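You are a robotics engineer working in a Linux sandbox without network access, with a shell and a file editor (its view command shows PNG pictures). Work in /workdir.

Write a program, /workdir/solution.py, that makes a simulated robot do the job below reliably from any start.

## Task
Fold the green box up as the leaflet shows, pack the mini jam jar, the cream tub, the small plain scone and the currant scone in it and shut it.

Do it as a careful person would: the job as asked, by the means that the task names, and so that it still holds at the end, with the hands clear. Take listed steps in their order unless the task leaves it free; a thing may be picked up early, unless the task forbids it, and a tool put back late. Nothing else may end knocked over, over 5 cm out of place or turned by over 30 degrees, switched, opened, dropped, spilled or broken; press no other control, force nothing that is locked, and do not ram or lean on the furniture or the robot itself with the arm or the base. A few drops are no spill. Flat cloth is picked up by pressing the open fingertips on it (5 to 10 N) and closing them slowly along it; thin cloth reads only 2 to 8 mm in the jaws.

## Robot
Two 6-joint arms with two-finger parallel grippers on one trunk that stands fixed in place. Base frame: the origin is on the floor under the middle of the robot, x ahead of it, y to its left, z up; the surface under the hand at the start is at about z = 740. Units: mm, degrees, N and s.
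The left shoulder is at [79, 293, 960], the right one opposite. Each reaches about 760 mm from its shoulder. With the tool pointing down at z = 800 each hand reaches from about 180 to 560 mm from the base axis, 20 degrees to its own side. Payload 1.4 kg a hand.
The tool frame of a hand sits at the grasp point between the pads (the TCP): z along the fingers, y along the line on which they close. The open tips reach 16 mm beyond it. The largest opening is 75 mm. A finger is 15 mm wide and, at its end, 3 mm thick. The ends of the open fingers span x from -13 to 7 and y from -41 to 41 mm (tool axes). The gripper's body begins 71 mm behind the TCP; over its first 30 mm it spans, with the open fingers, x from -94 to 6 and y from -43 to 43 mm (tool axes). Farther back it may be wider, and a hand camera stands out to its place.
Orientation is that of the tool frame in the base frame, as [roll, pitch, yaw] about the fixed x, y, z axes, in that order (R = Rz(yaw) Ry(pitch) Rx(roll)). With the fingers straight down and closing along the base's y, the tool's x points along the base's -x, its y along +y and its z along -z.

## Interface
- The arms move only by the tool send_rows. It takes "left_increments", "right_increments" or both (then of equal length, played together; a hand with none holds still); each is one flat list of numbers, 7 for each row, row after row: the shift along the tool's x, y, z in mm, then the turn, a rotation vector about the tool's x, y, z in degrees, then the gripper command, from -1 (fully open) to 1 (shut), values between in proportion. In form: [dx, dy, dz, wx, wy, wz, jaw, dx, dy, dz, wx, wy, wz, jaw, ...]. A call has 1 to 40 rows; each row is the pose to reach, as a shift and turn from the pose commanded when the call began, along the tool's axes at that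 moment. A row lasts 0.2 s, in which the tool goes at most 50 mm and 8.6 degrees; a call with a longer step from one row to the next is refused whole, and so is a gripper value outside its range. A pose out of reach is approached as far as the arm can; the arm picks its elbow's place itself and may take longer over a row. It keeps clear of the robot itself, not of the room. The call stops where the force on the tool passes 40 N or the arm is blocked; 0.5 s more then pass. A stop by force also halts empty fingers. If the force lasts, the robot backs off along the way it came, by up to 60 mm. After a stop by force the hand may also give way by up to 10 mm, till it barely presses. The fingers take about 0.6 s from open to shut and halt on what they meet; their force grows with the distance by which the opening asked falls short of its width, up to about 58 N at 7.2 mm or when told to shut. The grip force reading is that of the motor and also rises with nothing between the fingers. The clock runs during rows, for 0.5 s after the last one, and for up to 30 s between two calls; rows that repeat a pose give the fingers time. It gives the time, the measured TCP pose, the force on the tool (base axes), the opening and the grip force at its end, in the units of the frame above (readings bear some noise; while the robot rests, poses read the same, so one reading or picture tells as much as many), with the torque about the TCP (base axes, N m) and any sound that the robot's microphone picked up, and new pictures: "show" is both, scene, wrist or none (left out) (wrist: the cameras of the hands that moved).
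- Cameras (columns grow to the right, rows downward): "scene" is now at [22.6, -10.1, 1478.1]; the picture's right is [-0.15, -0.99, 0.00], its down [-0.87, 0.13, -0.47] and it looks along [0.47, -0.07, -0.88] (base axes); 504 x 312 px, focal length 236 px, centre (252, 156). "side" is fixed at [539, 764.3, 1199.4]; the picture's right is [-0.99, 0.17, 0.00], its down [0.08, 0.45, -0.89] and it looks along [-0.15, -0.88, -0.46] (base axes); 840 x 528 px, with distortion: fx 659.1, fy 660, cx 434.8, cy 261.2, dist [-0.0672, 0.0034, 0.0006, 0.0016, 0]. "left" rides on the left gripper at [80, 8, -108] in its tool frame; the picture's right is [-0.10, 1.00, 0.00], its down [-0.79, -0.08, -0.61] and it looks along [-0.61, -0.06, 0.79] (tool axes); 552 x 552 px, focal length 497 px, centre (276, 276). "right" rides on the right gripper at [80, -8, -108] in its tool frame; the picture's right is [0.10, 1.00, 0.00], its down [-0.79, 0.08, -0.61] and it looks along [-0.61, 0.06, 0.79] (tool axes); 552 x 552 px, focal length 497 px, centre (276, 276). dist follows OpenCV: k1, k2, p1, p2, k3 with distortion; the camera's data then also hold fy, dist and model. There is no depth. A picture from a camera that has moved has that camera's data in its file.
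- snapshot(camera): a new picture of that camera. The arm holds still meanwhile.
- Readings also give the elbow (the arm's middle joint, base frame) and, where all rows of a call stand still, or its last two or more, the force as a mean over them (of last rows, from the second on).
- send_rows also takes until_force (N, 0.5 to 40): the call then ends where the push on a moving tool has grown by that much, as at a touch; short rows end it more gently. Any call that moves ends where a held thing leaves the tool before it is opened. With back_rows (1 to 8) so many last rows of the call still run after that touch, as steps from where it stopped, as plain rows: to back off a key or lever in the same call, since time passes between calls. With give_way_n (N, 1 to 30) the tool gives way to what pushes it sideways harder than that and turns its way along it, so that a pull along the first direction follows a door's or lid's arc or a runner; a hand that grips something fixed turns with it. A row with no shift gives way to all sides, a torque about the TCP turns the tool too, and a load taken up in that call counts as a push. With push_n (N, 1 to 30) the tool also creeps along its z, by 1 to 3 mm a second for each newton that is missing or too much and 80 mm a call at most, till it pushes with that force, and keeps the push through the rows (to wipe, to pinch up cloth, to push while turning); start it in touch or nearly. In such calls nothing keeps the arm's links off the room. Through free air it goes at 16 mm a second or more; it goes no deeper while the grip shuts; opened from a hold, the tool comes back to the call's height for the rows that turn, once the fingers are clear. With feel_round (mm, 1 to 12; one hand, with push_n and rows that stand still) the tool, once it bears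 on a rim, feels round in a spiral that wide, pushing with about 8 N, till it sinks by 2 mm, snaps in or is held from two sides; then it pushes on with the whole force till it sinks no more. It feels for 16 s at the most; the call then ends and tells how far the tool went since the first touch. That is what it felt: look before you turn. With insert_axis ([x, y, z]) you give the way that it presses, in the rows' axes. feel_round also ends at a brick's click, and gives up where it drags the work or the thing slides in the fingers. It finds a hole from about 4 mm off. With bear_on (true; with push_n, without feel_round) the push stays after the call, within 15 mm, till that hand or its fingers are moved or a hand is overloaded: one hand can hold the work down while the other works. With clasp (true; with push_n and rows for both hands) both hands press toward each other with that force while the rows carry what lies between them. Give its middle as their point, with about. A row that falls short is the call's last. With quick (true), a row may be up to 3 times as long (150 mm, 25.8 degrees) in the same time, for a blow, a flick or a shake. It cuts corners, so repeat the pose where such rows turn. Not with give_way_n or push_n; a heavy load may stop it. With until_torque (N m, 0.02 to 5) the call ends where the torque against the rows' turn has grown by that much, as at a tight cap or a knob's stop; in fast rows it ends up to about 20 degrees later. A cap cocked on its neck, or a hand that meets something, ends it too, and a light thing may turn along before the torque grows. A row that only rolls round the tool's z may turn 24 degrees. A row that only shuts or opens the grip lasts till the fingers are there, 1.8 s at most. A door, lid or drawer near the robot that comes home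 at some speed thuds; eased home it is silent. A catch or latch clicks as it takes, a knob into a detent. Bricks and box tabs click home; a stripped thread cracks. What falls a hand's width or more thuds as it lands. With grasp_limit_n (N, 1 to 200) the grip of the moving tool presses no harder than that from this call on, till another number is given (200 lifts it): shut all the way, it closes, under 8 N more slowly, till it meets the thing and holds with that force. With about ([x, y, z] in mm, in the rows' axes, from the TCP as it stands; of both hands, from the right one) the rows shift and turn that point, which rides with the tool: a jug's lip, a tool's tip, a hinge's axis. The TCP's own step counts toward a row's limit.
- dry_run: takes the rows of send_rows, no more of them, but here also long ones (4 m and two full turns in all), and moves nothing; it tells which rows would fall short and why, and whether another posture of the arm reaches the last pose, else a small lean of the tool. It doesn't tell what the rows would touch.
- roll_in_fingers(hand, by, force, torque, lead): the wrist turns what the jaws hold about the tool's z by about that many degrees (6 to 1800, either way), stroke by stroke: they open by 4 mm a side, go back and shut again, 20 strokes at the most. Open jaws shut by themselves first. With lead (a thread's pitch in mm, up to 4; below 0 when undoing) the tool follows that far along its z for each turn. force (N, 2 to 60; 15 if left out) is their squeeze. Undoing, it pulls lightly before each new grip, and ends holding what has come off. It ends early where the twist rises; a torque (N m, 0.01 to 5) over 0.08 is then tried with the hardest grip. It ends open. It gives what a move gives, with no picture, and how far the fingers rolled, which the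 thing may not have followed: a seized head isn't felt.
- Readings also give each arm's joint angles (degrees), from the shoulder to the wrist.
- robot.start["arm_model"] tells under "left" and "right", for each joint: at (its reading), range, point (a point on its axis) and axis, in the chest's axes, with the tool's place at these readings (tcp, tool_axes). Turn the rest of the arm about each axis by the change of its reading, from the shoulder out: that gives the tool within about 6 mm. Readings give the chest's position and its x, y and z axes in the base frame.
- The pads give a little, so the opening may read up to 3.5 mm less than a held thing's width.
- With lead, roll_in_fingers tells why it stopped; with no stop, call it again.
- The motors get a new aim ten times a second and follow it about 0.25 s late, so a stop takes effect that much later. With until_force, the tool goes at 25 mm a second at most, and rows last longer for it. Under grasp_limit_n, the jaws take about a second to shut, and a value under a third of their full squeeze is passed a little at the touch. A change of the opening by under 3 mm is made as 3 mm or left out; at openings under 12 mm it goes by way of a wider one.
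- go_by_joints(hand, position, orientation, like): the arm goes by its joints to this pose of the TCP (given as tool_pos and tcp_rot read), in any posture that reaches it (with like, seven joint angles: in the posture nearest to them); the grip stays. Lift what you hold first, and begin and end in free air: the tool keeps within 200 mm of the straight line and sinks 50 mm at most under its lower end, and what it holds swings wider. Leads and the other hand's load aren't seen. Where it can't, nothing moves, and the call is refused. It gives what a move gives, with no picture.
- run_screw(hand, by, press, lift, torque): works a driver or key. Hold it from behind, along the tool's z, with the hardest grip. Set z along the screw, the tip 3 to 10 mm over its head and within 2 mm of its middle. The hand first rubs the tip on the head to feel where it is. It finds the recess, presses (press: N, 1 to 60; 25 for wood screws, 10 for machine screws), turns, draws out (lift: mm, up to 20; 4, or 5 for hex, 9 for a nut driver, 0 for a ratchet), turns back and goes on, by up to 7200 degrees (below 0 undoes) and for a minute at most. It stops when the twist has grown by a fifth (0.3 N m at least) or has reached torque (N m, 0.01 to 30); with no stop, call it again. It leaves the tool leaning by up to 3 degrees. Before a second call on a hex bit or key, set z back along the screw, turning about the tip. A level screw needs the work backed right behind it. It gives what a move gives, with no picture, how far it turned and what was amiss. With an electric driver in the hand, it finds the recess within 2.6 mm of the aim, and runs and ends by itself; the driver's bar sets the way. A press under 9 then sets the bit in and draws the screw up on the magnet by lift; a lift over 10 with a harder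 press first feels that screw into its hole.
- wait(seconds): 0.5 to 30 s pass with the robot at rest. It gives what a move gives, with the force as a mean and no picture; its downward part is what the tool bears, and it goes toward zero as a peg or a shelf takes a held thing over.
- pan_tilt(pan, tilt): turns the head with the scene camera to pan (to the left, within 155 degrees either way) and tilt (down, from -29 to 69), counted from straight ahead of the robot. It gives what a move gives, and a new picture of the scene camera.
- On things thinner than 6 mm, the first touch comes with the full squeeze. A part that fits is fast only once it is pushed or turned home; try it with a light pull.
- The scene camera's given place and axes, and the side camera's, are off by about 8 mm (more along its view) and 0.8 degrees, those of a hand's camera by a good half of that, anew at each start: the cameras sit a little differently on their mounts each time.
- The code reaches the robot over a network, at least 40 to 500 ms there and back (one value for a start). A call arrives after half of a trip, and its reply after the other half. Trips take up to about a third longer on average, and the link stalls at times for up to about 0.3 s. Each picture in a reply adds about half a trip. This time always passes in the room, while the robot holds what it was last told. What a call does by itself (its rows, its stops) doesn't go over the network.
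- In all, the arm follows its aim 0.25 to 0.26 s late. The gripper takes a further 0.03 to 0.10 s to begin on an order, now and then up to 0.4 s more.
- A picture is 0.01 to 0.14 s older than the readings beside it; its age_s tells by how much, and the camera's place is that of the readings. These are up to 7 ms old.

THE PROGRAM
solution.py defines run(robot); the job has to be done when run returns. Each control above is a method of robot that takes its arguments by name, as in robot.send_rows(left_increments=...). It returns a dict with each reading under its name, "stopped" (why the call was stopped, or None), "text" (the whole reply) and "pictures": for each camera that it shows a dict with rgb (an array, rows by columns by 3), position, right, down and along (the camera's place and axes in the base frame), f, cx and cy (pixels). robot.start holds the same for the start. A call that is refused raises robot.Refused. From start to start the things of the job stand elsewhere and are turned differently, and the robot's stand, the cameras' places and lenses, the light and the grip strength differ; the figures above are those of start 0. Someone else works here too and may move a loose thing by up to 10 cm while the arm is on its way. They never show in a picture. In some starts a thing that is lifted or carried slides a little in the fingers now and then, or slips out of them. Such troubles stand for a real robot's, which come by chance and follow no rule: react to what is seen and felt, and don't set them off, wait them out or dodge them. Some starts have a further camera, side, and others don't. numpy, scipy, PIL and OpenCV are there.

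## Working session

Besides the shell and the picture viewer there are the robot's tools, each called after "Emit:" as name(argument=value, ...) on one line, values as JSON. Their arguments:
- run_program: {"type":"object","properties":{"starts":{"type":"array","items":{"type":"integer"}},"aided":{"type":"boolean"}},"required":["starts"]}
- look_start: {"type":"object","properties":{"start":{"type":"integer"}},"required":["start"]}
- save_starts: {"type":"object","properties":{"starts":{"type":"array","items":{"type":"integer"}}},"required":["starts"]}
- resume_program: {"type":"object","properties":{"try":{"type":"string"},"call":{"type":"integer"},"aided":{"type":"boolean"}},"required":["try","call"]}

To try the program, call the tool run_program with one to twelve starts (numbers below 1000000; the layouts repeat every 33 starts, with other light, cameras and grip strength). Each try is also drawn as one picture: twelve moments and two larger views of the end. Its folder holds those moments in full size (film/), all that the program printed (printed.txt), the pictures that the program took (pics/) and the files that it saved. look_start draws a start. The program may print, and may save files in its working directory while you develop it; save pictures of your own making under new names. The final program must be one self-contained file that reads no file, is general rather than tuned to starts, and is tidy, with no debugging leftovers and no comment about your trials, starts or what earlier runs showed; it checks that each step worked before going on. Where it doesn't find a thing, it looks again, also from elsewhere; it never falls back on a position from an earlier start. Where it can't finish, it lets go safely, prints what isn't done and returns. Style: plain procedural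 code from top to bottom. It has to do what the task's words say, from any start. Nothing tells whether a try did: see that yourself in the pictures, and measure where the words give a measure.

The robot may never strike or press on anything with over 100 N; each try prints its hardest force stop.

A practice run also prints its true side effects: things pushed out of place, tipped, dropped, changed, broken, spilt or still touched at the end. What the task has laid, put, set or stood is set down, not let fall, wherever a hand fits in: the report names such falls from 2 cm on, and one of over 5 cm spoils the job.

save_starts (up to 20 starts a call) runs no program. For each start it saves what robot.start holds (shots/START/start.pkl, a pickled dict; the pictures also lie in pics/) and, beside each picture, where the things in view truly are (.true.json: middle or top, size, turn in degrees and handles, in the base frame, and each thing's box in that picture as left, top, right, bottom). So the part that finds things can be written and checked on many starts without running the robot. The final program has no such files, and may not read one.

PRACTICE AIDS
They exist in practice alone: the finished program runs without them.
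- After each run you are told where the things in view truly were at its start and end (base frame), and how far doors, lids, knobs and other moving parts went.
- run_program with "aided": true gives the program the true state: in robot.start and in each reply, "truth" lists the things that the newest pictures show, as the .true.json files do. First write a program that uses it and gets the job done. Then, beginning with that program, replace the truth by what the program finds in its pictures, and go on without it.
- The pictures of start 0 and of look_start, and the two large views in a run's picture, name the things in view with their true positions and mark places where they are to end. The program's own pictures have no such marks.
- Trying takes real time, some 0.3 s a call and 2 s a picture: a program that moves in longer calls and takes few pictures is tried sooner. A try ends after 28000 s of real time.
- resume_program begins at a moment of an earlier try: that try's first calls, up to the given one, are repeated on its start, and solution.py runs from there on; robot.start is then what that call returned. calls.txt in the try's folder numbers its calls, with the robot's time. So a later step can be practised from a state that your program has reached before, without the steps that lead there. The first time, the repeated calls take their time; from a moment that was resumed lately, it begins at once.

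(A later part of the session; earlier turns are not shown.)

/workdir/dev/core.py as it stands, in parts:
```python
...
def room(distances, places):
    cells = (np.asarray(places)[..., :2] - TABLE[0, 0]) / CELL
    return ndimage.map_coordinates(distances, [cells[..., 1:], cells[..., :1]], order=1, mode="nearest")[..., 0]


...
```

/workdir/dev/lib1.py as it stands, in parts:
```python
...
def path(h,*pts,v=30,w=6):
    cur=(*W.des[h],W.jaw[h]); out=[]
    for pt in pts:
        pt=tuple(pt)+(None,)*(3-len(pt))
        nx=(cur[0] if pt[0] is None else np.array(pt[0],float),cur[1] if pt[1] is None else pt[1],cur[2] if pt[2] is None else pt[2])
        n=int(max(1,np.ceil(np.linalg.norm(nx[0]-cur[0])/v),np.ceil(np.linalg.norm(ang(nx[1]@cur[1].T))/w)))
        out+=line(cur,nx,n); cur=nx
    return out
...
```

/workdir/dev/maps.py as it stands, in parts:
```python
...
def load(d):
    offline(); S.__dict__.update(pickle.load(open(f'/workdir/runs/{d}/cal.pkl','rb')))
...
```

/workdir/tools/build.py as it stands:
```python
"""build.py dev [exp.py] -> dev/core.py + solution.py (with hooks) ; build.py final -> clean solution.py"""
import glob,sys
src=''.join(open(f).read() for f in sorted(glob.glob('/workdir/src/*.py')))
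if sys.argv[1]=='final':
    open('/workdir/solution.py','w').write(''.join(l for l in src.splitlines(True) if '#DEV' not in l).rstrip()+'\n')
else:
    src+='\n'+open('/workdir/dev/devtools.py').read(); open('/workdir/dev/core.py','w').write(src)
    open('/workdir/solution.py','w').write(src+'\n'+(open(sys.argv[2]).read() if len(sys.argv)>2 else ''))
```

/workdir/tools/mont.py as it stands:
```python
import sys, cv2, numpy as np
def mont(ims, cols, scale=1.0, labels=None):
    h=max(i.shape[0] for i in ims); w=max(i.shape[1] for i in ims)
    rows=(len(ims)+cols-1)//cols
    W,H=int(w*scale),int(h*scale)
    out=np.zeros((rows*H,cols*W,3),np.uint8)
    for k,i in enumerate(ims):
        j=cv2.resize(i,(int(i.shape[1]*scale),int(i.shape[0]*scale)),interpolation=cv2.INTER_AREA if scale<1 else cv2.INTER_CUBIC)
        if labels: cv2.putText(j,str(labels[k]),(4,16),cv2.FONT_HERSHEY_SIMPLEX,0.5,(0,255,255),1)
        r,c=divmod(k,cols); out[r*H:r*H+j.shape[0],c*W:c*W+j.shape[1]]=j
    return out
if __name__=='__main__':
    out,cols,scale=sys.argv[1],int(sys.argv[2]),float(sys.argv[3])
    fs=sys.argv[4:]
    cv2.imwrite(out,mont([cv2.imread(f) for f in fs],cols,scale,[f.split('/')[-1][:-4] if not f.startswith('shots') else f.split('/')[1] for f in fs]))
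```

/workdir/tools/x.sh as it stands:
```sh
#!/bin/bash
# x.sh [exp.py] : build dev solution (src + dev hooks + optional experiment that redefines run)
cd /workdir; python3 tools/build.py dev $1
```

```bash
cd /workdir && cat dev/sim.py | head -220; cat dev/mk_maps.py
```

```text
"""kinematic stand-in: sim.py [ready|all] layouts... ; oracle vision, checks clearances of every row"""
import sys; sys.path.insert(0,'/workdir/dev')
import pickle,types,traceback,os,time
os.environ['OMP_NUM_THREADS']=os.environ['OPENBLAS_NUM_THREADS']='1'
import numpy as np, core as C, world
from core import *
L=pickle.load(open('/workdir/dev/layouts.pkl','rb'))
MAPS=pickle.load(open('/workdir/dev/maps.pkl','rb')); LEAF=pickle.load(open('/workdir/dev/leaf.pkl','rb'))
EYE=np.array([10,22,738.]); W=types.SimpleNamespace(); VERB=os.environ.get('V')
SKIP={'where','bend','plan_rows','move','move_both','<dictcomp>','<listcomp>','<genexpr>','plan','flag','check','nearest_joints','note_bend','<lambda>'}
def where():
    f=[f.name for f in traceback.extract_stack() if f.name not in SKIP]; return '/'.join(f[-2:])
def flag(kind,v,extra=''):
    k=(kind,where())
    if k not in W.flags or v<W.flags[k][0]: W.flags[k]=(round(v),extra)
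def leaf_gap(P): return np.minimum(easel(P,W.leaf),easel(P,np.array([W.stand[0]-505,W.stand[1]+165,0.])))
def easel(P,q):
    l=np.c_[turned(P[:,:2]-q[:2],-q[2]),P[:,2]]; f=np.c_[l[:,0],l[:,1]*sin(32.5)+l[:,2]*cos(32.5),l[:,1]*cos(32.5)-l[:,2]*sin(32.5)]
    d=lambda p,hi: np.linalg.norm(np.maximum(np.maximum(-p,p-hi),0),axis=1)-np.maximum(np.minimum(p,hi-p)[:,:2].min(1),0)*(np.maximum(-p,p-hi)[:,2]<1)
    return np.minimum(d(l,np.array([420,190,3])),d(f,np.array([420,297,3])))
_map=C.map_room
def map_room(shot):
    _map(shot); S.__dict__.update(MAPS.get(W.k,{}))
def call(name,**kw):
    S.calls+=1; W.rows+=len(kw.get('left_increments',kw.get('right_increments',[])))//7
    for h in HANDS:
        g=S.arm[h].goal[6]
        if g<1:
            near=[n for n,p in W.things.items() if np.linalg.norm(p-S.arm[h].goal[:2])<20 and S.arm[h].goal[2]<25]
            if near and W.gap[h]>50: W.held[h]=near[0]
        else: W.held[h]=None
        if W.held[h]: W.things[W.held[h]]=S.arm[h].goal[:2].copy()
        W.gap[h]=g; S.reply[h+'_finger_gap']=45 if W.held[h] else max(g,2)
    S.reply['heard']='click'
    return dict(stopped=None,text='',pictures={'scene':None})
_plan=C.plan_rows
def plan(hand,poses,step,spin):
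    rows=_plan(hand,poses,step,spin); o=OTHER[hand]; so=body_spheres(o,S.arm[o].joints,S.arm[o].goal[6]); w=where()
    both=w.endswith(('rest','drag')); cloud=panel_cloud(S.x)[::3] if w.endswith(('travel','rest','bring')) and crease('back')>5 else None
    for r in rows[::2]+rows[-1:]:
        p=r[1]; sp=body_spheres(hand,r[2],45 if W.held[hand] else p[6]); at=p[:6].round().tolist()
        if W.held[hand]: sp=np.r_[[[*p[:2],p[2]+9,24]],sp]
        v=platform_room(sp)
        if v<8: flag('platform',v,at)
        v=clear_arms(sp,so)
        if v<10 and not both: flag('arms',v,at)
        for n,(lo,hi) in W.boxes.items():
            v=(np.linalg.norm(np.maximum(np.maximum(lo-sp[:,:3],sp[:,:3]-hi),0),axis=1)-sp[:,3]).min()
            if v<(15 if n=='wall' else 6): flag(n.split()[0],v,(n,at))
        v=(leaf_gap(sp)-sp[:,3]).min()
        if v<10: flag('leaflet',v,at)
        for n,q in W.things.items():
            if n==W.held[hand] or np.linalg.norm(q-p[:2])<30 and ('pick' in w or 'set_' in w or 'pack_next' in w): continue
            v=(np.hypot(np.maximum(np.linalg.norm(sp[:,:2]-q,axis=1)-25,0),np.maximum(sp[:,2]-42,0))-sp[:,3]).min()
            if v<3 and n not in S.packed: flag('thing',v,(n,q.round().tolist(),at))
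        if cloud is not None and np.linalg.norm(p[:3]-poses[-1][:3])>25 and np.linalg.norm(p[:3]-S.arm[hand].goal[:3])>25:
            v=(np.linalg.norm(sp[:-7,None,:3]-cloud,axis=2)-sp[:-7,3:]).min()
            if v<3: flag('card',v,(to_box(p[:3]).round().tolist()))
    if crease('back')>5 or crease('right back ear')>50:
        c=panel_cloud(S.x); v=leaf_gap(c).min()
        if v<12: flag('box-leaflet',v,S.x[BOX].round().tolist())
    return rows
def bend(h,p,miss):
    b=np.linalg.norm(miss[3:6])/0.3
    if b>2 and not where().endswith(('travel','rest')) or b>25: flag('bend',-b,(h,p[:6].round().tolist()))
def plan_view(shot,places,z):
    w=world.wood(W.stand,EYE,places); return types.SimpleNamespace(wood=w,seen=np.ones_like(w),card=np.zeros_like(w))
def take(*a,**k): return types.SimpleNamespace(eye=EYE)
def locate_blank(): C.rest(); W.box[2]=wrap(W.box[2]); S.x[BOX]=W.box; return take()
def find_things(names): C.rest(); S.things.update({n:W.things[n]+W.rng.normal(0,3,2) for n in names})
_drag=C.drag
def drag(goal):
    _drag(goal); new=W.box+(goal-S.x[BOX])*W.rng.uniform(0.7,1.2,2)[[0,0,1]]+W.rng.normal(0,1,3)*(3,3,1); W.drags+=1
    for t in np.linspace(0,1,5):
        b=W.box+(new-W.box)*t; pts=turned(OUTLINE,b[2])+b[:2]
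        for n,q in W.things.items():
            v=np.linalg.norm(pts-q,axis=1).min()-25
            if v<3: flag('blank-thing',v,n)
        v=leaf_gap(np.c_[pts,0*pts[:,0]+1.5]).min()
        if v<8 and t>0: flag('blank-leaflet',v,b.round().tolist())
        for n,(lo,hi) in W.boxes.items():
            v=np.linalg.norm(np.maximum(np.maximum(lo[:2]-pts,pts-hi[:2]),0),axis=1).min()
            if v<5 and t>0 and lo[2]==0: flag('blank-'+n.split()[0],v,b.round().tolist())

    W.box=new
_park=C.park
def park(name,barred): W.parks+=1; _park(name,barred)
def study(shots,scans=()):
    if crease('right back ear')==10: S.x[CREASE['right back ear']]=11
def log(*a):
    if VERB: print(*a)
    if a[0]=='site': W.site=[tuple(v[:2].astype(int).tolist()) for v in a[1].values()]
    if a[0]=='strokes': W.site.append(a[1])
    if a[0]=='pair' and np.linalg.norm((a[1][0]-a[1][1])[:2])<230: flag('pair',np.linalg.norm((a[1][0]-a[1][1])[:2]),(W.box.round(),a[1]))
C.__dict__.update(map_room=map_room,call=call,plan_rows=plan,note_bend=bend,plan_view=plan_view,take=take,locate_blank=locate_blank,find_things=find_things,drag=drag,park=park,study=study,log=log,
    look=lambda *c:True,spot_closely=lambda h,n,*a:W.things[n].copy(),tip=lambda h:S.arm[h].goal[:3],state=lambda *a:0,peek=lambda *a:0,save=lambda n:0,note_move=lambda p:0,note_room=lambda *a:0,compare=lambda *a:0,
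    filled=lambda slot:(C.rest(),True)[1],note_failure=lambda:0)
def start(k,seed=0):
    st=dict(pickle.load(open(f'/workdir/shots/{k%33}/start.pkl','rb'))); set_up(types.SimpleNamespace(start=st)); l=L[k%33]; W.rng=np.random.default_rng(k*100+seed)
    for h in HANDS: S.x[ARM[h]:ARM[h]+6]=W.rng.normal(0,1,6)*(.3,.3,.3,1.3,1.5,2.5)+(0,0,0,-2.5,0,0)
    W.stand,W.box,W.things=l['stand'],l['box'].astype(float),{n:p.astype(float) for n,p in l['things'].items()}
    W.boxes={n:(np.array(a),np.array(b)) for n,(a,b) in world.boxes(W.stand).items() if 'leaf' not in n}; W.k=k%33; W.leaf=LEAF.get(k%33,np.array([200,640,0.])); W.flags={}; W.held=dict.fromkeys(HANDS); W.gap=dict.fromkeys(HANDS,75); W.drags=W.parks=W.rows=0; W.site=None
def show(k,err=''):
    print(k,'site',W.site,'drags',W.drags,'parks',W.parks,'rows',W.rows,'calls',S.calls,err)
    for (kind,w),(v,e) in W.flags.items(): print('   ',kind,w,v,str(e).replace('.0',''))
def one(k,mode):
    start(k); err=''
    try:
        C.get_ready()
        if mode=='all': C.fold_box(); C.pack(); C.shut()
    except Failed as e: err=f'FAILED {e} '+'/'.join(f.name for f in traceback.extract_tb(sys.exc_info()[2])[1:] if f.name not in SKIP)
    if VERB: print({n:p.round() for n,p in W.things.items()})
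    show(k,err); sys.stdout.flush()
if __name__=='__main__':
    import multiprocessing as M
    ks=[int(a) for a in sys.argv[2:]] or range(33)
    with M.Pool(2) as P: P.starmap(one,[(k,sys.argv[1]) for k in ks],1)
"""obstacle maps of all layouts by the present map_room, from the recorded head pictures"""
import sys,glob,json,pickle; sys.path.insert(0,'/workdir/dev')
from core import *
import core
offline(); C={}; M={}; ims=[]
for f in sorted(glob.glob('/workdir/runs/*/cal.pkl')):
    d=pickle.load(open(f,'rb'))
    if 'table_end' in d: C[int(f.split('start')[1].split('/')[0])%33]=f
for k,f in sorted(C.items()):
    S.__dict__.update(pickle.load(open(f,'rb'))); d=f[:-7]; j=json.load(open(d+'pics/004_scene.json')); j['rgb']=cv2.imread(d+'pics/004_scene.png')[...,::-1]
    core.link_angles=lambda h:S.arm[h].joints
    s=take('scene',j); map_room(s); M[k]={n:getattr(S,n) for n in ('air_room','floor_room','table_front','table_end')}
    px=project(s,np.dstack([TABLE,0*TABLE[...,0]])).astype(np.float32); im=cv2.remap(s.rgb[...,::-1].copy(),px[...,0],px[...,1],1)
    im[S.floor_room==0]//=2; im[S.air_room<0,2]=200; im=im[::-1].copy(); cv2.putText(im,str(k),(5,15),0,.5,(0,255,255)); ims.append(im)
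pickle.dump(M,open('/workdir/dev/maps.pkl','wb'))
ims+=[0*ims[0]]*(-len(ims)%5)
cv2.imwrite('/workdir/view/a.png',np.vstack([np.hstack(ims[i:i+5]) for i in range(0,len(ims),5)]))
```

```bash
cd /workdir && cat src/a_base.py src/c_move.py
```

```text
"""Fold the flat mailer box, pack the four cream-tea things in it and shut it.

Lengths are in mm and angles in degrees. The work is done in the table frame: x to the robot's
right, y ahead of it, z up from the table top. The box frame has its origin in the middle of the
box's floor, x toward its right side wall and y toward its lid.
"""
import re
from types import SimpleNamespace

import cv2
import numpy as np
from scipy import ndimage
from scipy.optimize import lsq_linear
from scipy.spatial.transform import Rotation

HANDS = ("left", "right")
SIDE = {"left": -1, "right": 1}
OTHER = {"left": "right", "right": "left"}
TABLE_AXES = np.array([[0.0, -1, 0], [1, 0, 0], [0, 0, 1]])
TABLE_ORIGIN = np.array([0.0, 0, 740])
X, Y, Z = np.eye(3)

S = SimpleNamespace()


class Failed(Exception):
    """A step could not be done."""


def turn(vector):
    """Rotation matrix of a rotation vector."""
    return cv2.Rodrigues(np.radians(np.array(vector, float)))[0]


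def turn_vector(matrix):
    return Rotation.from_matrix(matrix).as_rotvec(degrees=True)


def turned(point, angle):
    """A point of the plane, turned about the origin."""
    return np.asarray(point, float) @ turn(Z * angle)[:2, :2].T


def sin(angle):
    return np.sin(np.radians(angle))


def cos(angle):
    return np.cos(np.radians(angle))


def wrap(angle):
    return (angle + 180) % 360 - 180


# ---------------------------------------------------------------- moving

def pose(x, y, z, yaw=0, lean=(0, 0), gap=0, finger=0, push=(0, 0, 0), bear=0):
    """A hand's pose. At yaw 0 its camera is toward the robot and its jaws close along x; lean tips
    its body toward x and y. The place is that of the middle between the fingertips, or with finger
    1 or -1 that of the inner edge of the fingertip that is on the right or left at yaw 0.
    push is the force in N with which that point is to bear on what it meets there, or with bear the
    point that lies so far up the fingers."""
    return np.array([x, y, z, yaw, *lean, gap, finger, *push, bear], float)


def pose_of(point, axes, gap=0, finger=0, push=(0, 0, 0), bear=0):
    """The pose with the tool's axes as given."""
    up = -axes[:, 2]
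    lean = up[:2] * np.degrees(np.arccos(min(up[2], 1))) / max(np.linalg.norm(up[:2]), 1e-9)
    level = turn([lean[1], -lean[0], 0]) @ axes
    yaw = np.degrees(np.arctan2(level[0, 0], -level[1, 0]))
    return pose(*point, yaw, lean, gap, finger, push, bear)


def changed(p, shift=(0, 0, 0), z=None, gap=None, push=(0, 0, 0)):
    p = p.copy()
    p[:3] += shift
    p[8:11] = push
    p[2], p[6] = p[2] if z is None else z, p[6] if gap is None else gap
    return p


def on_box(p):
    """A pose given in the box frame, in the table frame."""
    x, y, yaw = S.x[BOX]
    return np.r_[turned(p[:2], yaw) + (x, y), p[2], p[3] + yaw, turned(p[4:6], yaw), p[6:8],
                 turned(p[8:10], yaw), p[10:]]


def to_box(point):
    return np.r_[turned(point[:2] - S.x[BOX][:2], -S.x[BOX][2]), point[2:3]]


def tip_offset(p):
    return np.array([2, -p[7] * p[6] / 2, 16])


def tool_pose(p):
    axes = turn([-p[5], p[4], 0]) @ turn(Z * p[3]) @ FINGERS_DOWN
    return p[:3] - axes @ tip_offset(p), axes


def tip(hand):
    """Where the point of the hand that its last pose named has truly got to."""
    place, axes = true_pose(hand)
    return place + axes @ tip_offset(S.arm[hand].goal)


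def joints_for(hand, p, near=None):
    if near is None:
        out = p[:2] - S.arm[hand].links[0][:2]
        heading = -SIDE[hand] * np.degrees(np.arctan2(out[0], out[1]))
        near = np.array([heading, 30, 90, 60, 90, 0.0])
        near[5] = heading - SIDE[hand] * p[3]
    return solve_joints(hand, *tool_pose(p), near, arm_errors(hand))


def nearest_joints(hand, p, near):
    """Joint angles for a pose. Where their limits do not allow it, the tool's turn gives way."""
    joints, margin = joints_for(hand, p, near)
    if margin > 3:
        return joints
    low, high = S.arm[hand].limits.T + [[3], [-3]]
    joints, axes = np.clip(near, low, high), tool_pose(p)[1]
    for _ in range(30):
        place, got_axes, points, joint_axes, _ = chain(hand, joints, arm_errors(hand))
        place = place + got_axes @ tip_offset(p)
        miss = np.r_[p[:3] - place, 0.3 * turn_vector(axes @ got_axes.T), np.zeros(6)]
        slope = np.r_[np.radians(np.cross(joint_axes, place - points)).T, 0.3 * joint_axes.T, 0.1 * np.eye(6)]
        step = lsq_linear(slope, miss, (np.maximum(low - joints, -10), np.minimum(high - joints, 10)), "bvls").x
        joints = joints + step
        if abs(step).max() < 0.03:
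            break
    note_bend(hand, p, miss)  #DEV
    if np.linalg.norm(miss[:3]) > 6:
        raise Failed(f"the {hand} hand does not reach {p[:3].round()}")
    return joints


def reaches(hand, *poses, margin=4):
    return all(joints_for(hand, p)[1] > margin for p in poses)


def hand_spheres(hand, p):
    return body_spheres(hand, joints_for(hand, p)[0], p[6])


def hands_apart(left, right):
    """How near the two arms come to each other in these poses."""
    a, b = hand_spheres("left", left), hand_spheres("right", right)
    return (np.linalg.norm(a[:, None, :3] - b[:, :3], axis=2) - a[:, 3:] - b[:, 3]).min()


def call(name, **arguments):
    reply = getattr(S.robot, name)(**arguments)
    S.calls += 1  #DEV
    note_truth(reply)  #DEV
    if "left_tool_pos" in reply:
        S.reply = reply
    return reply


def jump(hand, p):
    """Go by the joints through free air. This also fixes the pose that later rows start from."""
    arm = S.arm[hand]
    joints = joints_for(hand, p)[0]
    place, axes = chain(hand, joints)[:2]
    angles = Rotation.from_matrix(TABLE_AXES.T @ axes).as_euler("xyz", degrees=True)
    call("go_by_joints", hand=hand, position=(TABLE_AXES.T @ place + TABLE_ORIGIN).tolist(),
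         orientation=angles.tolist(), like=np.insert(joints, 2, 0).tolist())
    arm.way = np.sign(joints - arm.joints)
    arm.command, arm.joints, arm.goal, arm.unsure = (place, axes), joints, changed(p, gap=arm.goal[6]), False


def plan_rows(hand, poses, step, spin):
    """Rows along straight lines through the poses, led so as to make up for the joints' friction.
    Fast ones slow down at the end, or the soft arm would swing."""
    arm = S.arm[hand]
    here, joints, way, rows = arm.goal, arm.joints, arm.way, []
    for number, there in enumerate(poses):
        (a, a_axes), (b, b_axes) = tool_pose(here), tool_pose(there)
        swing = np.linalg.norm(turn_vector(b_axes @ a_axes.T))
        length = np.linalg.norm(b - a) + 2.5 * np.linalg.norm(there[8:11] - here[8:11])
        count = int(max(length / step, max(swing, abs(there[3] - here[3])) / spin)) + 1
        slowing = number == len(poses) - 1 and length > 30 and step > 19
        for share in 1 - np.linspace(1, 0, count * (1 + slowing) + 1)[1:] ** (1 + slowing):
            p = here + (there - here) * share
            solved = nearest_joints(hand, p, joints)
            points, axes = chain(hand, solved, arm_errors(hand))[2:4]
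            levers = p[:3] - p[11] * tool_pose(p)[1][:, 2] - points
            solved = solved + np.degrees(np.cross(axes, levers) @ p[8:11] / STIFFNESS)
            solved = np.clip(solved, arm.limits[:, 0] + 1.5, arm.limits[:, 1] - 1.5)
            way, joints = np.clip(way + (solved - joints) / 0.1, -1, 1), solved
            command = chain(hand, joints + SERVO_BIAS + (FRICTION_LAG + BACKLASH) * way)[:2]
            last = rows[-1][0] if rows else arm.command
            shift, swing = command[0] - last[0], turn_vector(command[1] @ last[1].T)
            parts = int(max(np.linalg.norm(shift) / 49, np.linalg.norm(swing) / 8.5)) + 1
            rows += [((last[0] + shift * i / parts, turn(swing * i / parts) @ last[1]), p, joints, way, number)
                     for i in range(1, parts + 1)]
        here = there
        note_room(hand, there)  #DEV
    return rows


def move_both(paths, step=30, spin=6, again=True, **options):
    """Play a path for each named hand. If a bump stops the robot, go on once more, slowly.
    Returns whether the paths were played to their ends."""
    plans = {hand: plan_rows(hand, poses, step, spin) for hand, poses in paths.items()}
    total = max(map(len, plans.values()))
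    for first in range(0, total, 40):
        arguments = {}
        for hand, rows in plans.items():
            arm, numbers = S.arm[hand], []
            place, axes = arm.command
            for k in range(first, min(first + 40, total)):
                arm.command, arm.goal, arm.joints, arm.way, _ = rows[min(k, len(rows) - 1)]
                numbers += [*(arm.command[0] - place) @ axes, *turn_vector(axes.T @ arm.command[1]),
                            np.clip(1 - arm.goal[6] / 37.5, -1, 1)]
            arguments[hand + "_increments"] = [float(n) for n in numbers]
        reply = call("send_rows", **arguments, **options)
        early = re.search(r"(stopped in|as far as the arm can:) row (\d+)", reply["text"])
        if early or reply["stopped"]:
            log("STOP", where(), reply["stopped"], [l for l in reply["text"].split("\n") if "short" in l])  #DEV
            rest_of = {}
            for hand, rows in plans.items():
                arm, row = S.arm[hand], rows[min(first + int(early[2]) if early else total, len(rows)) - 1]
                arm.command, arm.goal, arm.joints, arm.way, number = row
                arm.unsure, rest_of[hand] = True, paths[hand][number:]
            if reply["stopped"]:
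                recover(plans)
            return bool(reply["stopped"]) and again and move_both(rest_of, step / 2, spin, False, **options)
    note_move(plans)  #DEV
    return True


def recover(moving):
    """A stop makes both arms forget what they were told. A hand that held still takes up its push again."""
    goals = {hand: here(hand) for hand in HANDS}
    for hand in HANDS:
        take_stock(hand)
        S.arm[hand].unsure = True
    for hand, p in goals.items():
        if hand not in moving and p[8:11].any():
            move(hand, p, step=8, again=False)


def move(hand, *poses, **options):
    return move_both({hand: poses}, **options)


def give(hand):
    """The matrix of how many mm the point of the hand yields for each newton."""
    points, axes = chain(hand, S.arm[hand].joints)[2:4]
    levers = np.cross(axes, here(hand)[:3] - points)
    return levers.T @ (levers / STIFFNESS[:, None])


def steer(hand, poses, most=4):
    """Go through poses against a load, adding to their push what it takes to get there.
    Returns False where something holds the hand back."""
    extra = np.zeros(3)
    for p in poses:
        for _ in range(3):
            move(hand, changed(p, push=p[8:11] + extra), step=8)
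            lag = p[:3] - tip(hand)
            state(hand, (p[8:11].round(1), extra.round(1))); peek("", hand)  #DEV
            extra = np.clip(extra + 0.6 * np.linalg.solve(give(hand) + np.eye(3), lag), -most, most)
            if np.linalg.norm(lag) < 4.5:
                break
        if np.linalg.norm(lag) > 21:
            return False
    return True


def sweep(hand, pose_at, angle, end, force, rise=0.05, most=9, stride=13):
    """Push a panel round from one angle to another. The arm is soft, so it is told both the place
    and the push, which grows by the rise for each degree and by what the hand still lags.
    Returns the last push."""
    for _ in range(int((end - angle) / stride) + 6):
        goal = min(angle + stride, end)
        p, way = pose_at(goal), (pose_at(goal + 0.5) - pose_at(goal - 0.5))[:3]
        pace = np.linalg.norm(way)
        way, force = way / pace, min(force + rise * (goal - angle), most)
        if not move(hand, changed(p, push=p[8:11] + way * force), step=14):
            break
        lag = (p[:3] - tip(hand)) @ way
        log("sweep", round(goal), "lag", round(lag, 1), "force", round(force, 1), to_box(tip(hand)))  #DEV
        angle = goal - lag / pace
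        if angle > end - 3 or (goal, force) == (end, most):
            break
        force = np.clip(force + 0.7 * lag / (way @ give(hand) @ way), 0, most)
    return force


def take_stock(hand):
    """Take the pose that the arm reads for the one it was last told."""
    arm = S.arm[hand]
    place, axes = true_pose(hand)
    arm.goal = pose_of(place + axes @ tip_offset(arm.goal), axes, *arm.goal[6:8])
    arm.command, arm.joints = read_pose(hand), read_joints(hand)


def here(hand):
    return S.arm[hand].goal.copy()


def set_up(robot):
    S.robot, S.reply = robot, robot.start
    S.calls = 0  #DEV
    S.x = np.zeros(SIZE)
    S.cov = np.diag(np.r_[ARM_SPREAD, ARM_SPREAD, [8] * 3, [0.8] * 3, np.zeros(SIZE - 70)] ** 2)
    S.arm = {hand: make_arm(hand) for hand in HANDS}
    S.things, S.packed, S.held = {}, [], None
    for hand, arm in S.arm.items():
        arm.goal = pose(0, 0, 0, gap=75)
        take_stock(hand)
        place, axes = read_pose(hand)
        eye, view = given_camera(S.reply["pictures"][hand])
        arm.mount = ((eye - place) @ axes, axes.T @ view)
```

```bash
cd /workdir && python3 - <<'E'
import sys; sys.path.insert(0,'tools'); from sub import sub
sub('f','''STAGES = {"sides": (False, 368, 388, ((-315, 20, 90), (315, 20, 90), (147, 110, 10), (87, 130, 10))),''','''STAGES = {"sides": (False, 368, 388, ((-315, 20, 90), (315, 20, 90), (147, 110, 10), (87, 130, 10), (-87, 130, 10))),''')
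E
tools/x.sh; python3 dev/sim.py all 29 18 3 20| cut -c1-170
```

```text
18 site [(0, 388), (-95, 388), (-105, 400), (-105, 400), [43, 42]] drags 2 parks 3 rows 3023 calls 323 
29 site [(80, 368), (-175, 388), (-180, 320), (-210, 395), [58, 27]] drags 7 parks 7 rows 3964 calls 395 
    rack set_down/bring 4 ('rack rack', [-566, 244, 11, 101, 14, 3])
    rack set_down/set_jaws 4 ('rack rack', [-566, 244, 11, 101, 14, 3])
    rack park/set_down 4 ('rack rack', [-566, 244, 26, 101, 14, 3])
    bend carry/bring -4 ('left', [-620, 631, 160, 49, 32, -28])
    bend set_down/bring -3 ('left', [-620, 631, 149, 49, 32, -28])
    blank-leaflet bring_blank/drag -32 [-201, 452, 39]
    leaflet drag/drag 9 [-89, 395, 3, 0, 25, 0]
    leaflet fold_first_ear/fold_back_ear 0 [-34, 422, 3, 0, 50, -10]
    bend fold_left/hold_front -4 ('right', [-135, 362, 124, 90, 18, 10])
    bend hold_front/set_jaws -3 ('right', [-149, 354, 81, 90, 18, 10])
    box-leaflet hold_front/carry_box -75 [80, 368, 0]
    box-leaflet fold_left/carry_box -75 [80, 368, 0]
    box-leaflet stand_by/travel -75 [80, 368, 0]
    box-leaflet fold_left/raise_side -75 [80, 368, 0]
    box-leaflet raise_side/travel -75 [80, 368, 0]
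    box-leaflet fold_left/let_go -75 [80, 368, 0]
    box-leaflet hold_front/travel -75 [80, 368, 0]
    box-leaflet fold_right/hold_front -75 [80, 368, 0]
    box-leaflet hold_front/set_jaws -75 [80, 368, 0]
    box-leaflet fold_front_ear/travel -75 [80, 368, 0]
    box-leaflet fold_right/fold_front_ear -75 [80, 368, 0]
    box-leaflet fold_right/raise_side -75 [80, 368, 0]
    wall raise_side/travel -6 ('wall', [334, 368, 84, -13, 46, -32])
    wall fold_right/raise_side 8 ('wall', [322, 368, 11, -13, 46, -32])
    box-leaflet swing_back_wall/travel -75 [80, 368, 0]
    box-leaflet lock_sides/swing_back_wall -75 [80, 368, 0]
    box-leaflet swing_back_wall/set_jaws -75 [80, 368, 0]
    platform fold_box/lock_sides -7 [180, 397, 42, 0, 0, -51]
    box-leaflet fold_box/lock_sides -75 [80, 368, 0]
    wall roll_side/travel 13 ('wall', [305, 363, 53, -15, 44, -36])
    wall pick/travel -11 ('wall', [447, 490, 150, -90, -2, -5])
    rack pick/travel 1 ('rack cane', [-572, 246, 58, 76, 46, -12])
    rack park/pick -6 ('rack rack', [-572, 246, 12, 76, 46, -12])
    rack carry/bring -8 ('rack cane', [-524, 279, 66, 58, 37, -22])
    rack pick/set_jaws 0 ('rack rack', [-624, 635, 12, 50, 36, -30])
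    bend fold_wings/leave_tuck -4 ('right', [200, 446, 256, 88, 60, 2])
3 site [(0, 388), (-70, 388), (-70, 400), (-70, 400), [39, 50]] drags 4 parks 2 rows 2967 calls 315 
20 site [(0, 388), (-55, 388), (-60, 400), (-60, 400), [37, 50]] drags 4 parks 3 rows 3048 calls 326 
```

```bash
cd /workdir && rm -f view/a.png && python3 tools/mont.py view/a.png 2 1.6 $(ls -d runs/*start*/ | awk -F'start' '{s=$2; sub("/","",s); if (s%33==29) print $0}' | tail -1)pics/004_scene.png shots/29/pics/*scene*.png; ls -d runs/*start*/ | awk -F'start' '{s=$2; sub("/","",s); if (s%33==29) print $0}'
```

```text
runs/087_start29/
runs/089_start29/
runs/092_start359/
```

View /workdir/view/a.png

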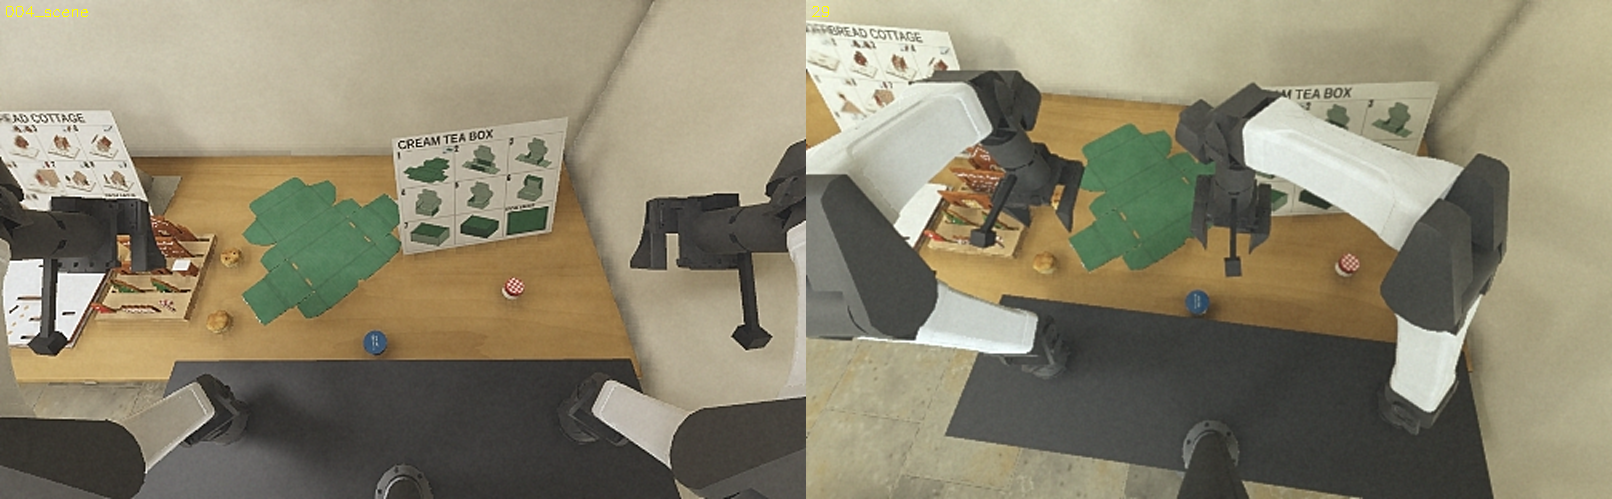

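```bash
cd /workdir && python3 - <<'E'
import sys,pickle; sys.path.insert(0,'/workdir/dev')
import numpy as np, core as C
from core import *
M=pickle.load(open('dev/maps.pkl','rb'))[29]; L=pickle.load(open('dev/layouts.pkl','rb'))[29]
print(L, M['table_end'],M['table_front'])
for y in range(560,280,-20):
    print(y,' '.join('%4d'%room(M['air_room'],np.array([x,y])) for x in range(-560,480,40)))
print('   ',' '.join('%4d'%x for x in range(-560,480,40)))
E
```

```text
{'stand': (-620, 399), 'box': array([-192.,  471.,   43.]), 'things': {'jar': array([271., 352.]), 'tub': array([-62., 219.]), 'first scone': array([-431.,  273.]), 'second scone': array([-449.,  447.])}} 512.0 200.0
560   24   31   64  101  139  177  213  251  224  184  144  105   65   28   -4  -31  -62  -75  -68  -61  -55  -48  -43  -36  -21   17
540    4   20   57   96  132  169  207  246  224  184  144  104   64   24  -16  -45  -61  -56  -48  -41  -36  -28  -24  -16   -8   25
520  -20   16   53   87  125  164  203  242  224  185  145  105   67   30   -4  -40  -41  -36  -29  -23  -16   -8   -4    8   12   34
500  -28   11   43   81  121  160  200  240  227  188  149  111   75   42    4  -28  -23  -16  -11   -4    8   12   20   26   32   48
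480  -34   -4   40   80  120  160  200  240  231  193  156  119   80   40   -4   -8   -4    8   12   20   25   32   39   45   52   64
460  -25    8   44   82  121  161  200  240  237  200  160  120   80   41    8   12   20   25   32   40   44   52   58   65   72   76
440  -24   20   52   88  126  164  203  243  242  202  163  124   86   51   28   32   39   44   52   59   64   72   77   84   91   77
420  -24   17   56   96  132  170  208  247  245  206  168  130   95   65   48   52   58   64   70   78   84   91   97  103  110   76
400  -28   16   56   96  136  176  213  252  250  212  175  139  107   80   68   72   77   84   90   98  104  110  117  123  116   76
380  -28   16   56   94  131  169  208  247  257  220  184  151  121   98   88   92   97  104  109  117  124  130  136  142  116   76
360  -28   16   50   87  126  165  205  245  264  229  195  164  136  116  108  111  117  124  129  136  143  149  156  156  116   76
340  -29    5   44   84  124  164  204  244  273  239  207  178  153  135  128  131  136  143  149  156  163  169  176  156  116   76
320  -24    4   44   84  124  164  204  244  284  251  220  193  170  154  148  150  156  163  169  175  182  189  196  156  116   76
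300   -4    4   44   84  124  164  204  244  284  263  234  208  187  173  168  170  176  182  189  195  202  209  196  156  116   76
    -560 -520 -480 -440 -400 -360 -320 -280 -240 -200 -160 -120  -80  -40    0   40   80  120  160  200  240  280  320  360  400  440
```

```bash
cd /workdir && python3 - <<'E'
import sys; sys.path.insert(0,'tools'); from sub import sub
sub('f','''(147, 110, 10), (87, 130, 10), (-87, 130, 10))),''','''(147, 110, 10), (87, 130, 10), (0, 130, 10))),''')
E
tools/x.sh; V=1 python3 dev/sim.py all 29 | grep -v '^sweep\|^stays\|^pitch' | cut -c1-190
```

```text
site {'sides': array([-90., 368.,   0.]), 'left ears': array([-180.,  388.,    0.]), 'first ear': array([-180.,  320.,    0.]), 'front wall': array([-210.,  395.,    0.])}
grasp jar 1.5 right 6 22
park jar [332. 352.] 6 22
grasp first scone 4.9 left 77 42
park first scone [-508.  640.] 35 42
grasp second scone 3.7 left 21 47
park second scone [-616.  652.] 63 47
grasp tub 8.2 right 157 47
park tub [416. 424.] 38 47
pair [array([-323.,  626.,    3.,    0.,  -24.,  -25.]), array([-137.,  445.,    3.,    0.,   29.,   -3.])]
dragged [-192.  471.   43.] -> [-236.   372.7   28.7]
pair [array([-368.,  326.,    3.,  -90.,    0.,  -25.]), array([-207.,  497.,    3.,    0.,   44.,  -16.])]
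dragged [-227.2  396.8   26.8] -> [-239.6  346.4   13.4]
pair [array([-407.,  308.,    3.,  -90.,    0.,  -25.]), array([-89., 395.,   3.,   0.,  25.,   0.])]
dragged [-241.8  348.9   13.8] -> [-210.9  334.5    6.9]
pair [array([-383.,  309.,    3.,    0.,  -25.,    0.]), array([-57., 364.,   3.,   0.,  25.,   0.])]
dragged [-213.5  333.5    8. ] -> [-180.  320.    0.]
pair [array([-342.,  313.,    3.,    0.,  -25.,    0.]), array([-12., 315.,   3.,   0.,  25.,   0.])]
dragged [-180.   321.3    0.2] -> [-195.   358.2    0.1]
pair [array([-358.,  352.,    3.,    0.,  -25.,    0.]), array([-28., 353.,   3.,   0.,  20., -25.])]
dragged [-196.   359.5    0.2] -> [-210.  395.    0.]
pair [array([-375.,  384.,    3.,    0.,  -25.,    0.]), array([-45., 385.,   3.,   0.,  20., -25.])]
dragged [-209.9  385.9    0.1] -> [-210.  395.    0.]
strokes [58, 27]
grasp first scone 4.6 left 20 44
grasp jar 2.9 right -7 44
grasp tub 2.1 right -17 24
grasp second scone 27.6 left 49 51
park second scone [-448.  580.] 58 51
grasp second scone 2.8 left 16 24
{'jar': array([-72., 397.]), 'tub': array([-46., 347.]), 'first scone': array([-132.,  397.]), 'second scone': array([-106.,  347.])}
29 site [(-90, 368), (-180, 388), (-180, 320), (-210, 395), [58, 27]] drags 7 parks 5 rows 3791 calls 386 
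    bend carry/bring -4 ('left', [-620, 656, 160, 48, 35, -31])
    bend set_down/bring -3 ('left', [-620, 656, 149, 48, 35, -31])
    blank-leaflet bring_blank/drag -32 [-201, 452, 39]
    leaflet drag/drag 9 [-89, 395, 3, 0, 25, 0]
    leaflet fold_first_ear/fold_back_ear 0 [-34, 422, 3, 0, 50, -10]
    bend fold_left/hold_front -4 ('right', [-135, 362, 124, 90, 18, 10])
    bend hold_front/set_jaws -3 ('right', [-149, 354, 81, 90, 18, 10])
    box-leaflet hold_front/carry_box -15 [-90, 368, 0]
    box-leaflet fold_left/carry_box -15 [-90, 368, 0]
    box-leaflet stand_by/travel -15 [-90, 368, 0]
    box-leaflet fold_left/raise_side -15 [-90, 368, 0]
    box-leaflet raise_side/travel -15 [-90, 368, 0]
    box-leaflet fold_left/let_go -15 [-90, 368, 0]
    box-leaflet hold_front/travel -15 [-90, 368, 0]
    box-leaflet fold_right/hold_front -15 [-90, 368, 0]
    box-leaflet hold_front/set_jaws -15 [-90, 368, 0]
    box-leaflet fold_front_ear/travel -15 [-90, 368, 0]
    arms fold_right/fold_front_ear 6 [-31, 316, 43, 15, 12, -8]
    box-leaflet fold_right/fold_front_ear -15 [-90, 368, 0]
    box-leaflet fold_right/raise_side -15 [-90, 368, 0]
    box-leaflet swing_back_wall/travel -15 [-90, 368, 0]
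    box-leaflet lock_sides/swing_back_wall -15 [-90, 368, 0]
    box-leaflet swing_back_wall/set_jaws -15 [-90, 368, 0]
    box-leaflet fold_box/lock_sides -15 [-90, 368, 0]
```

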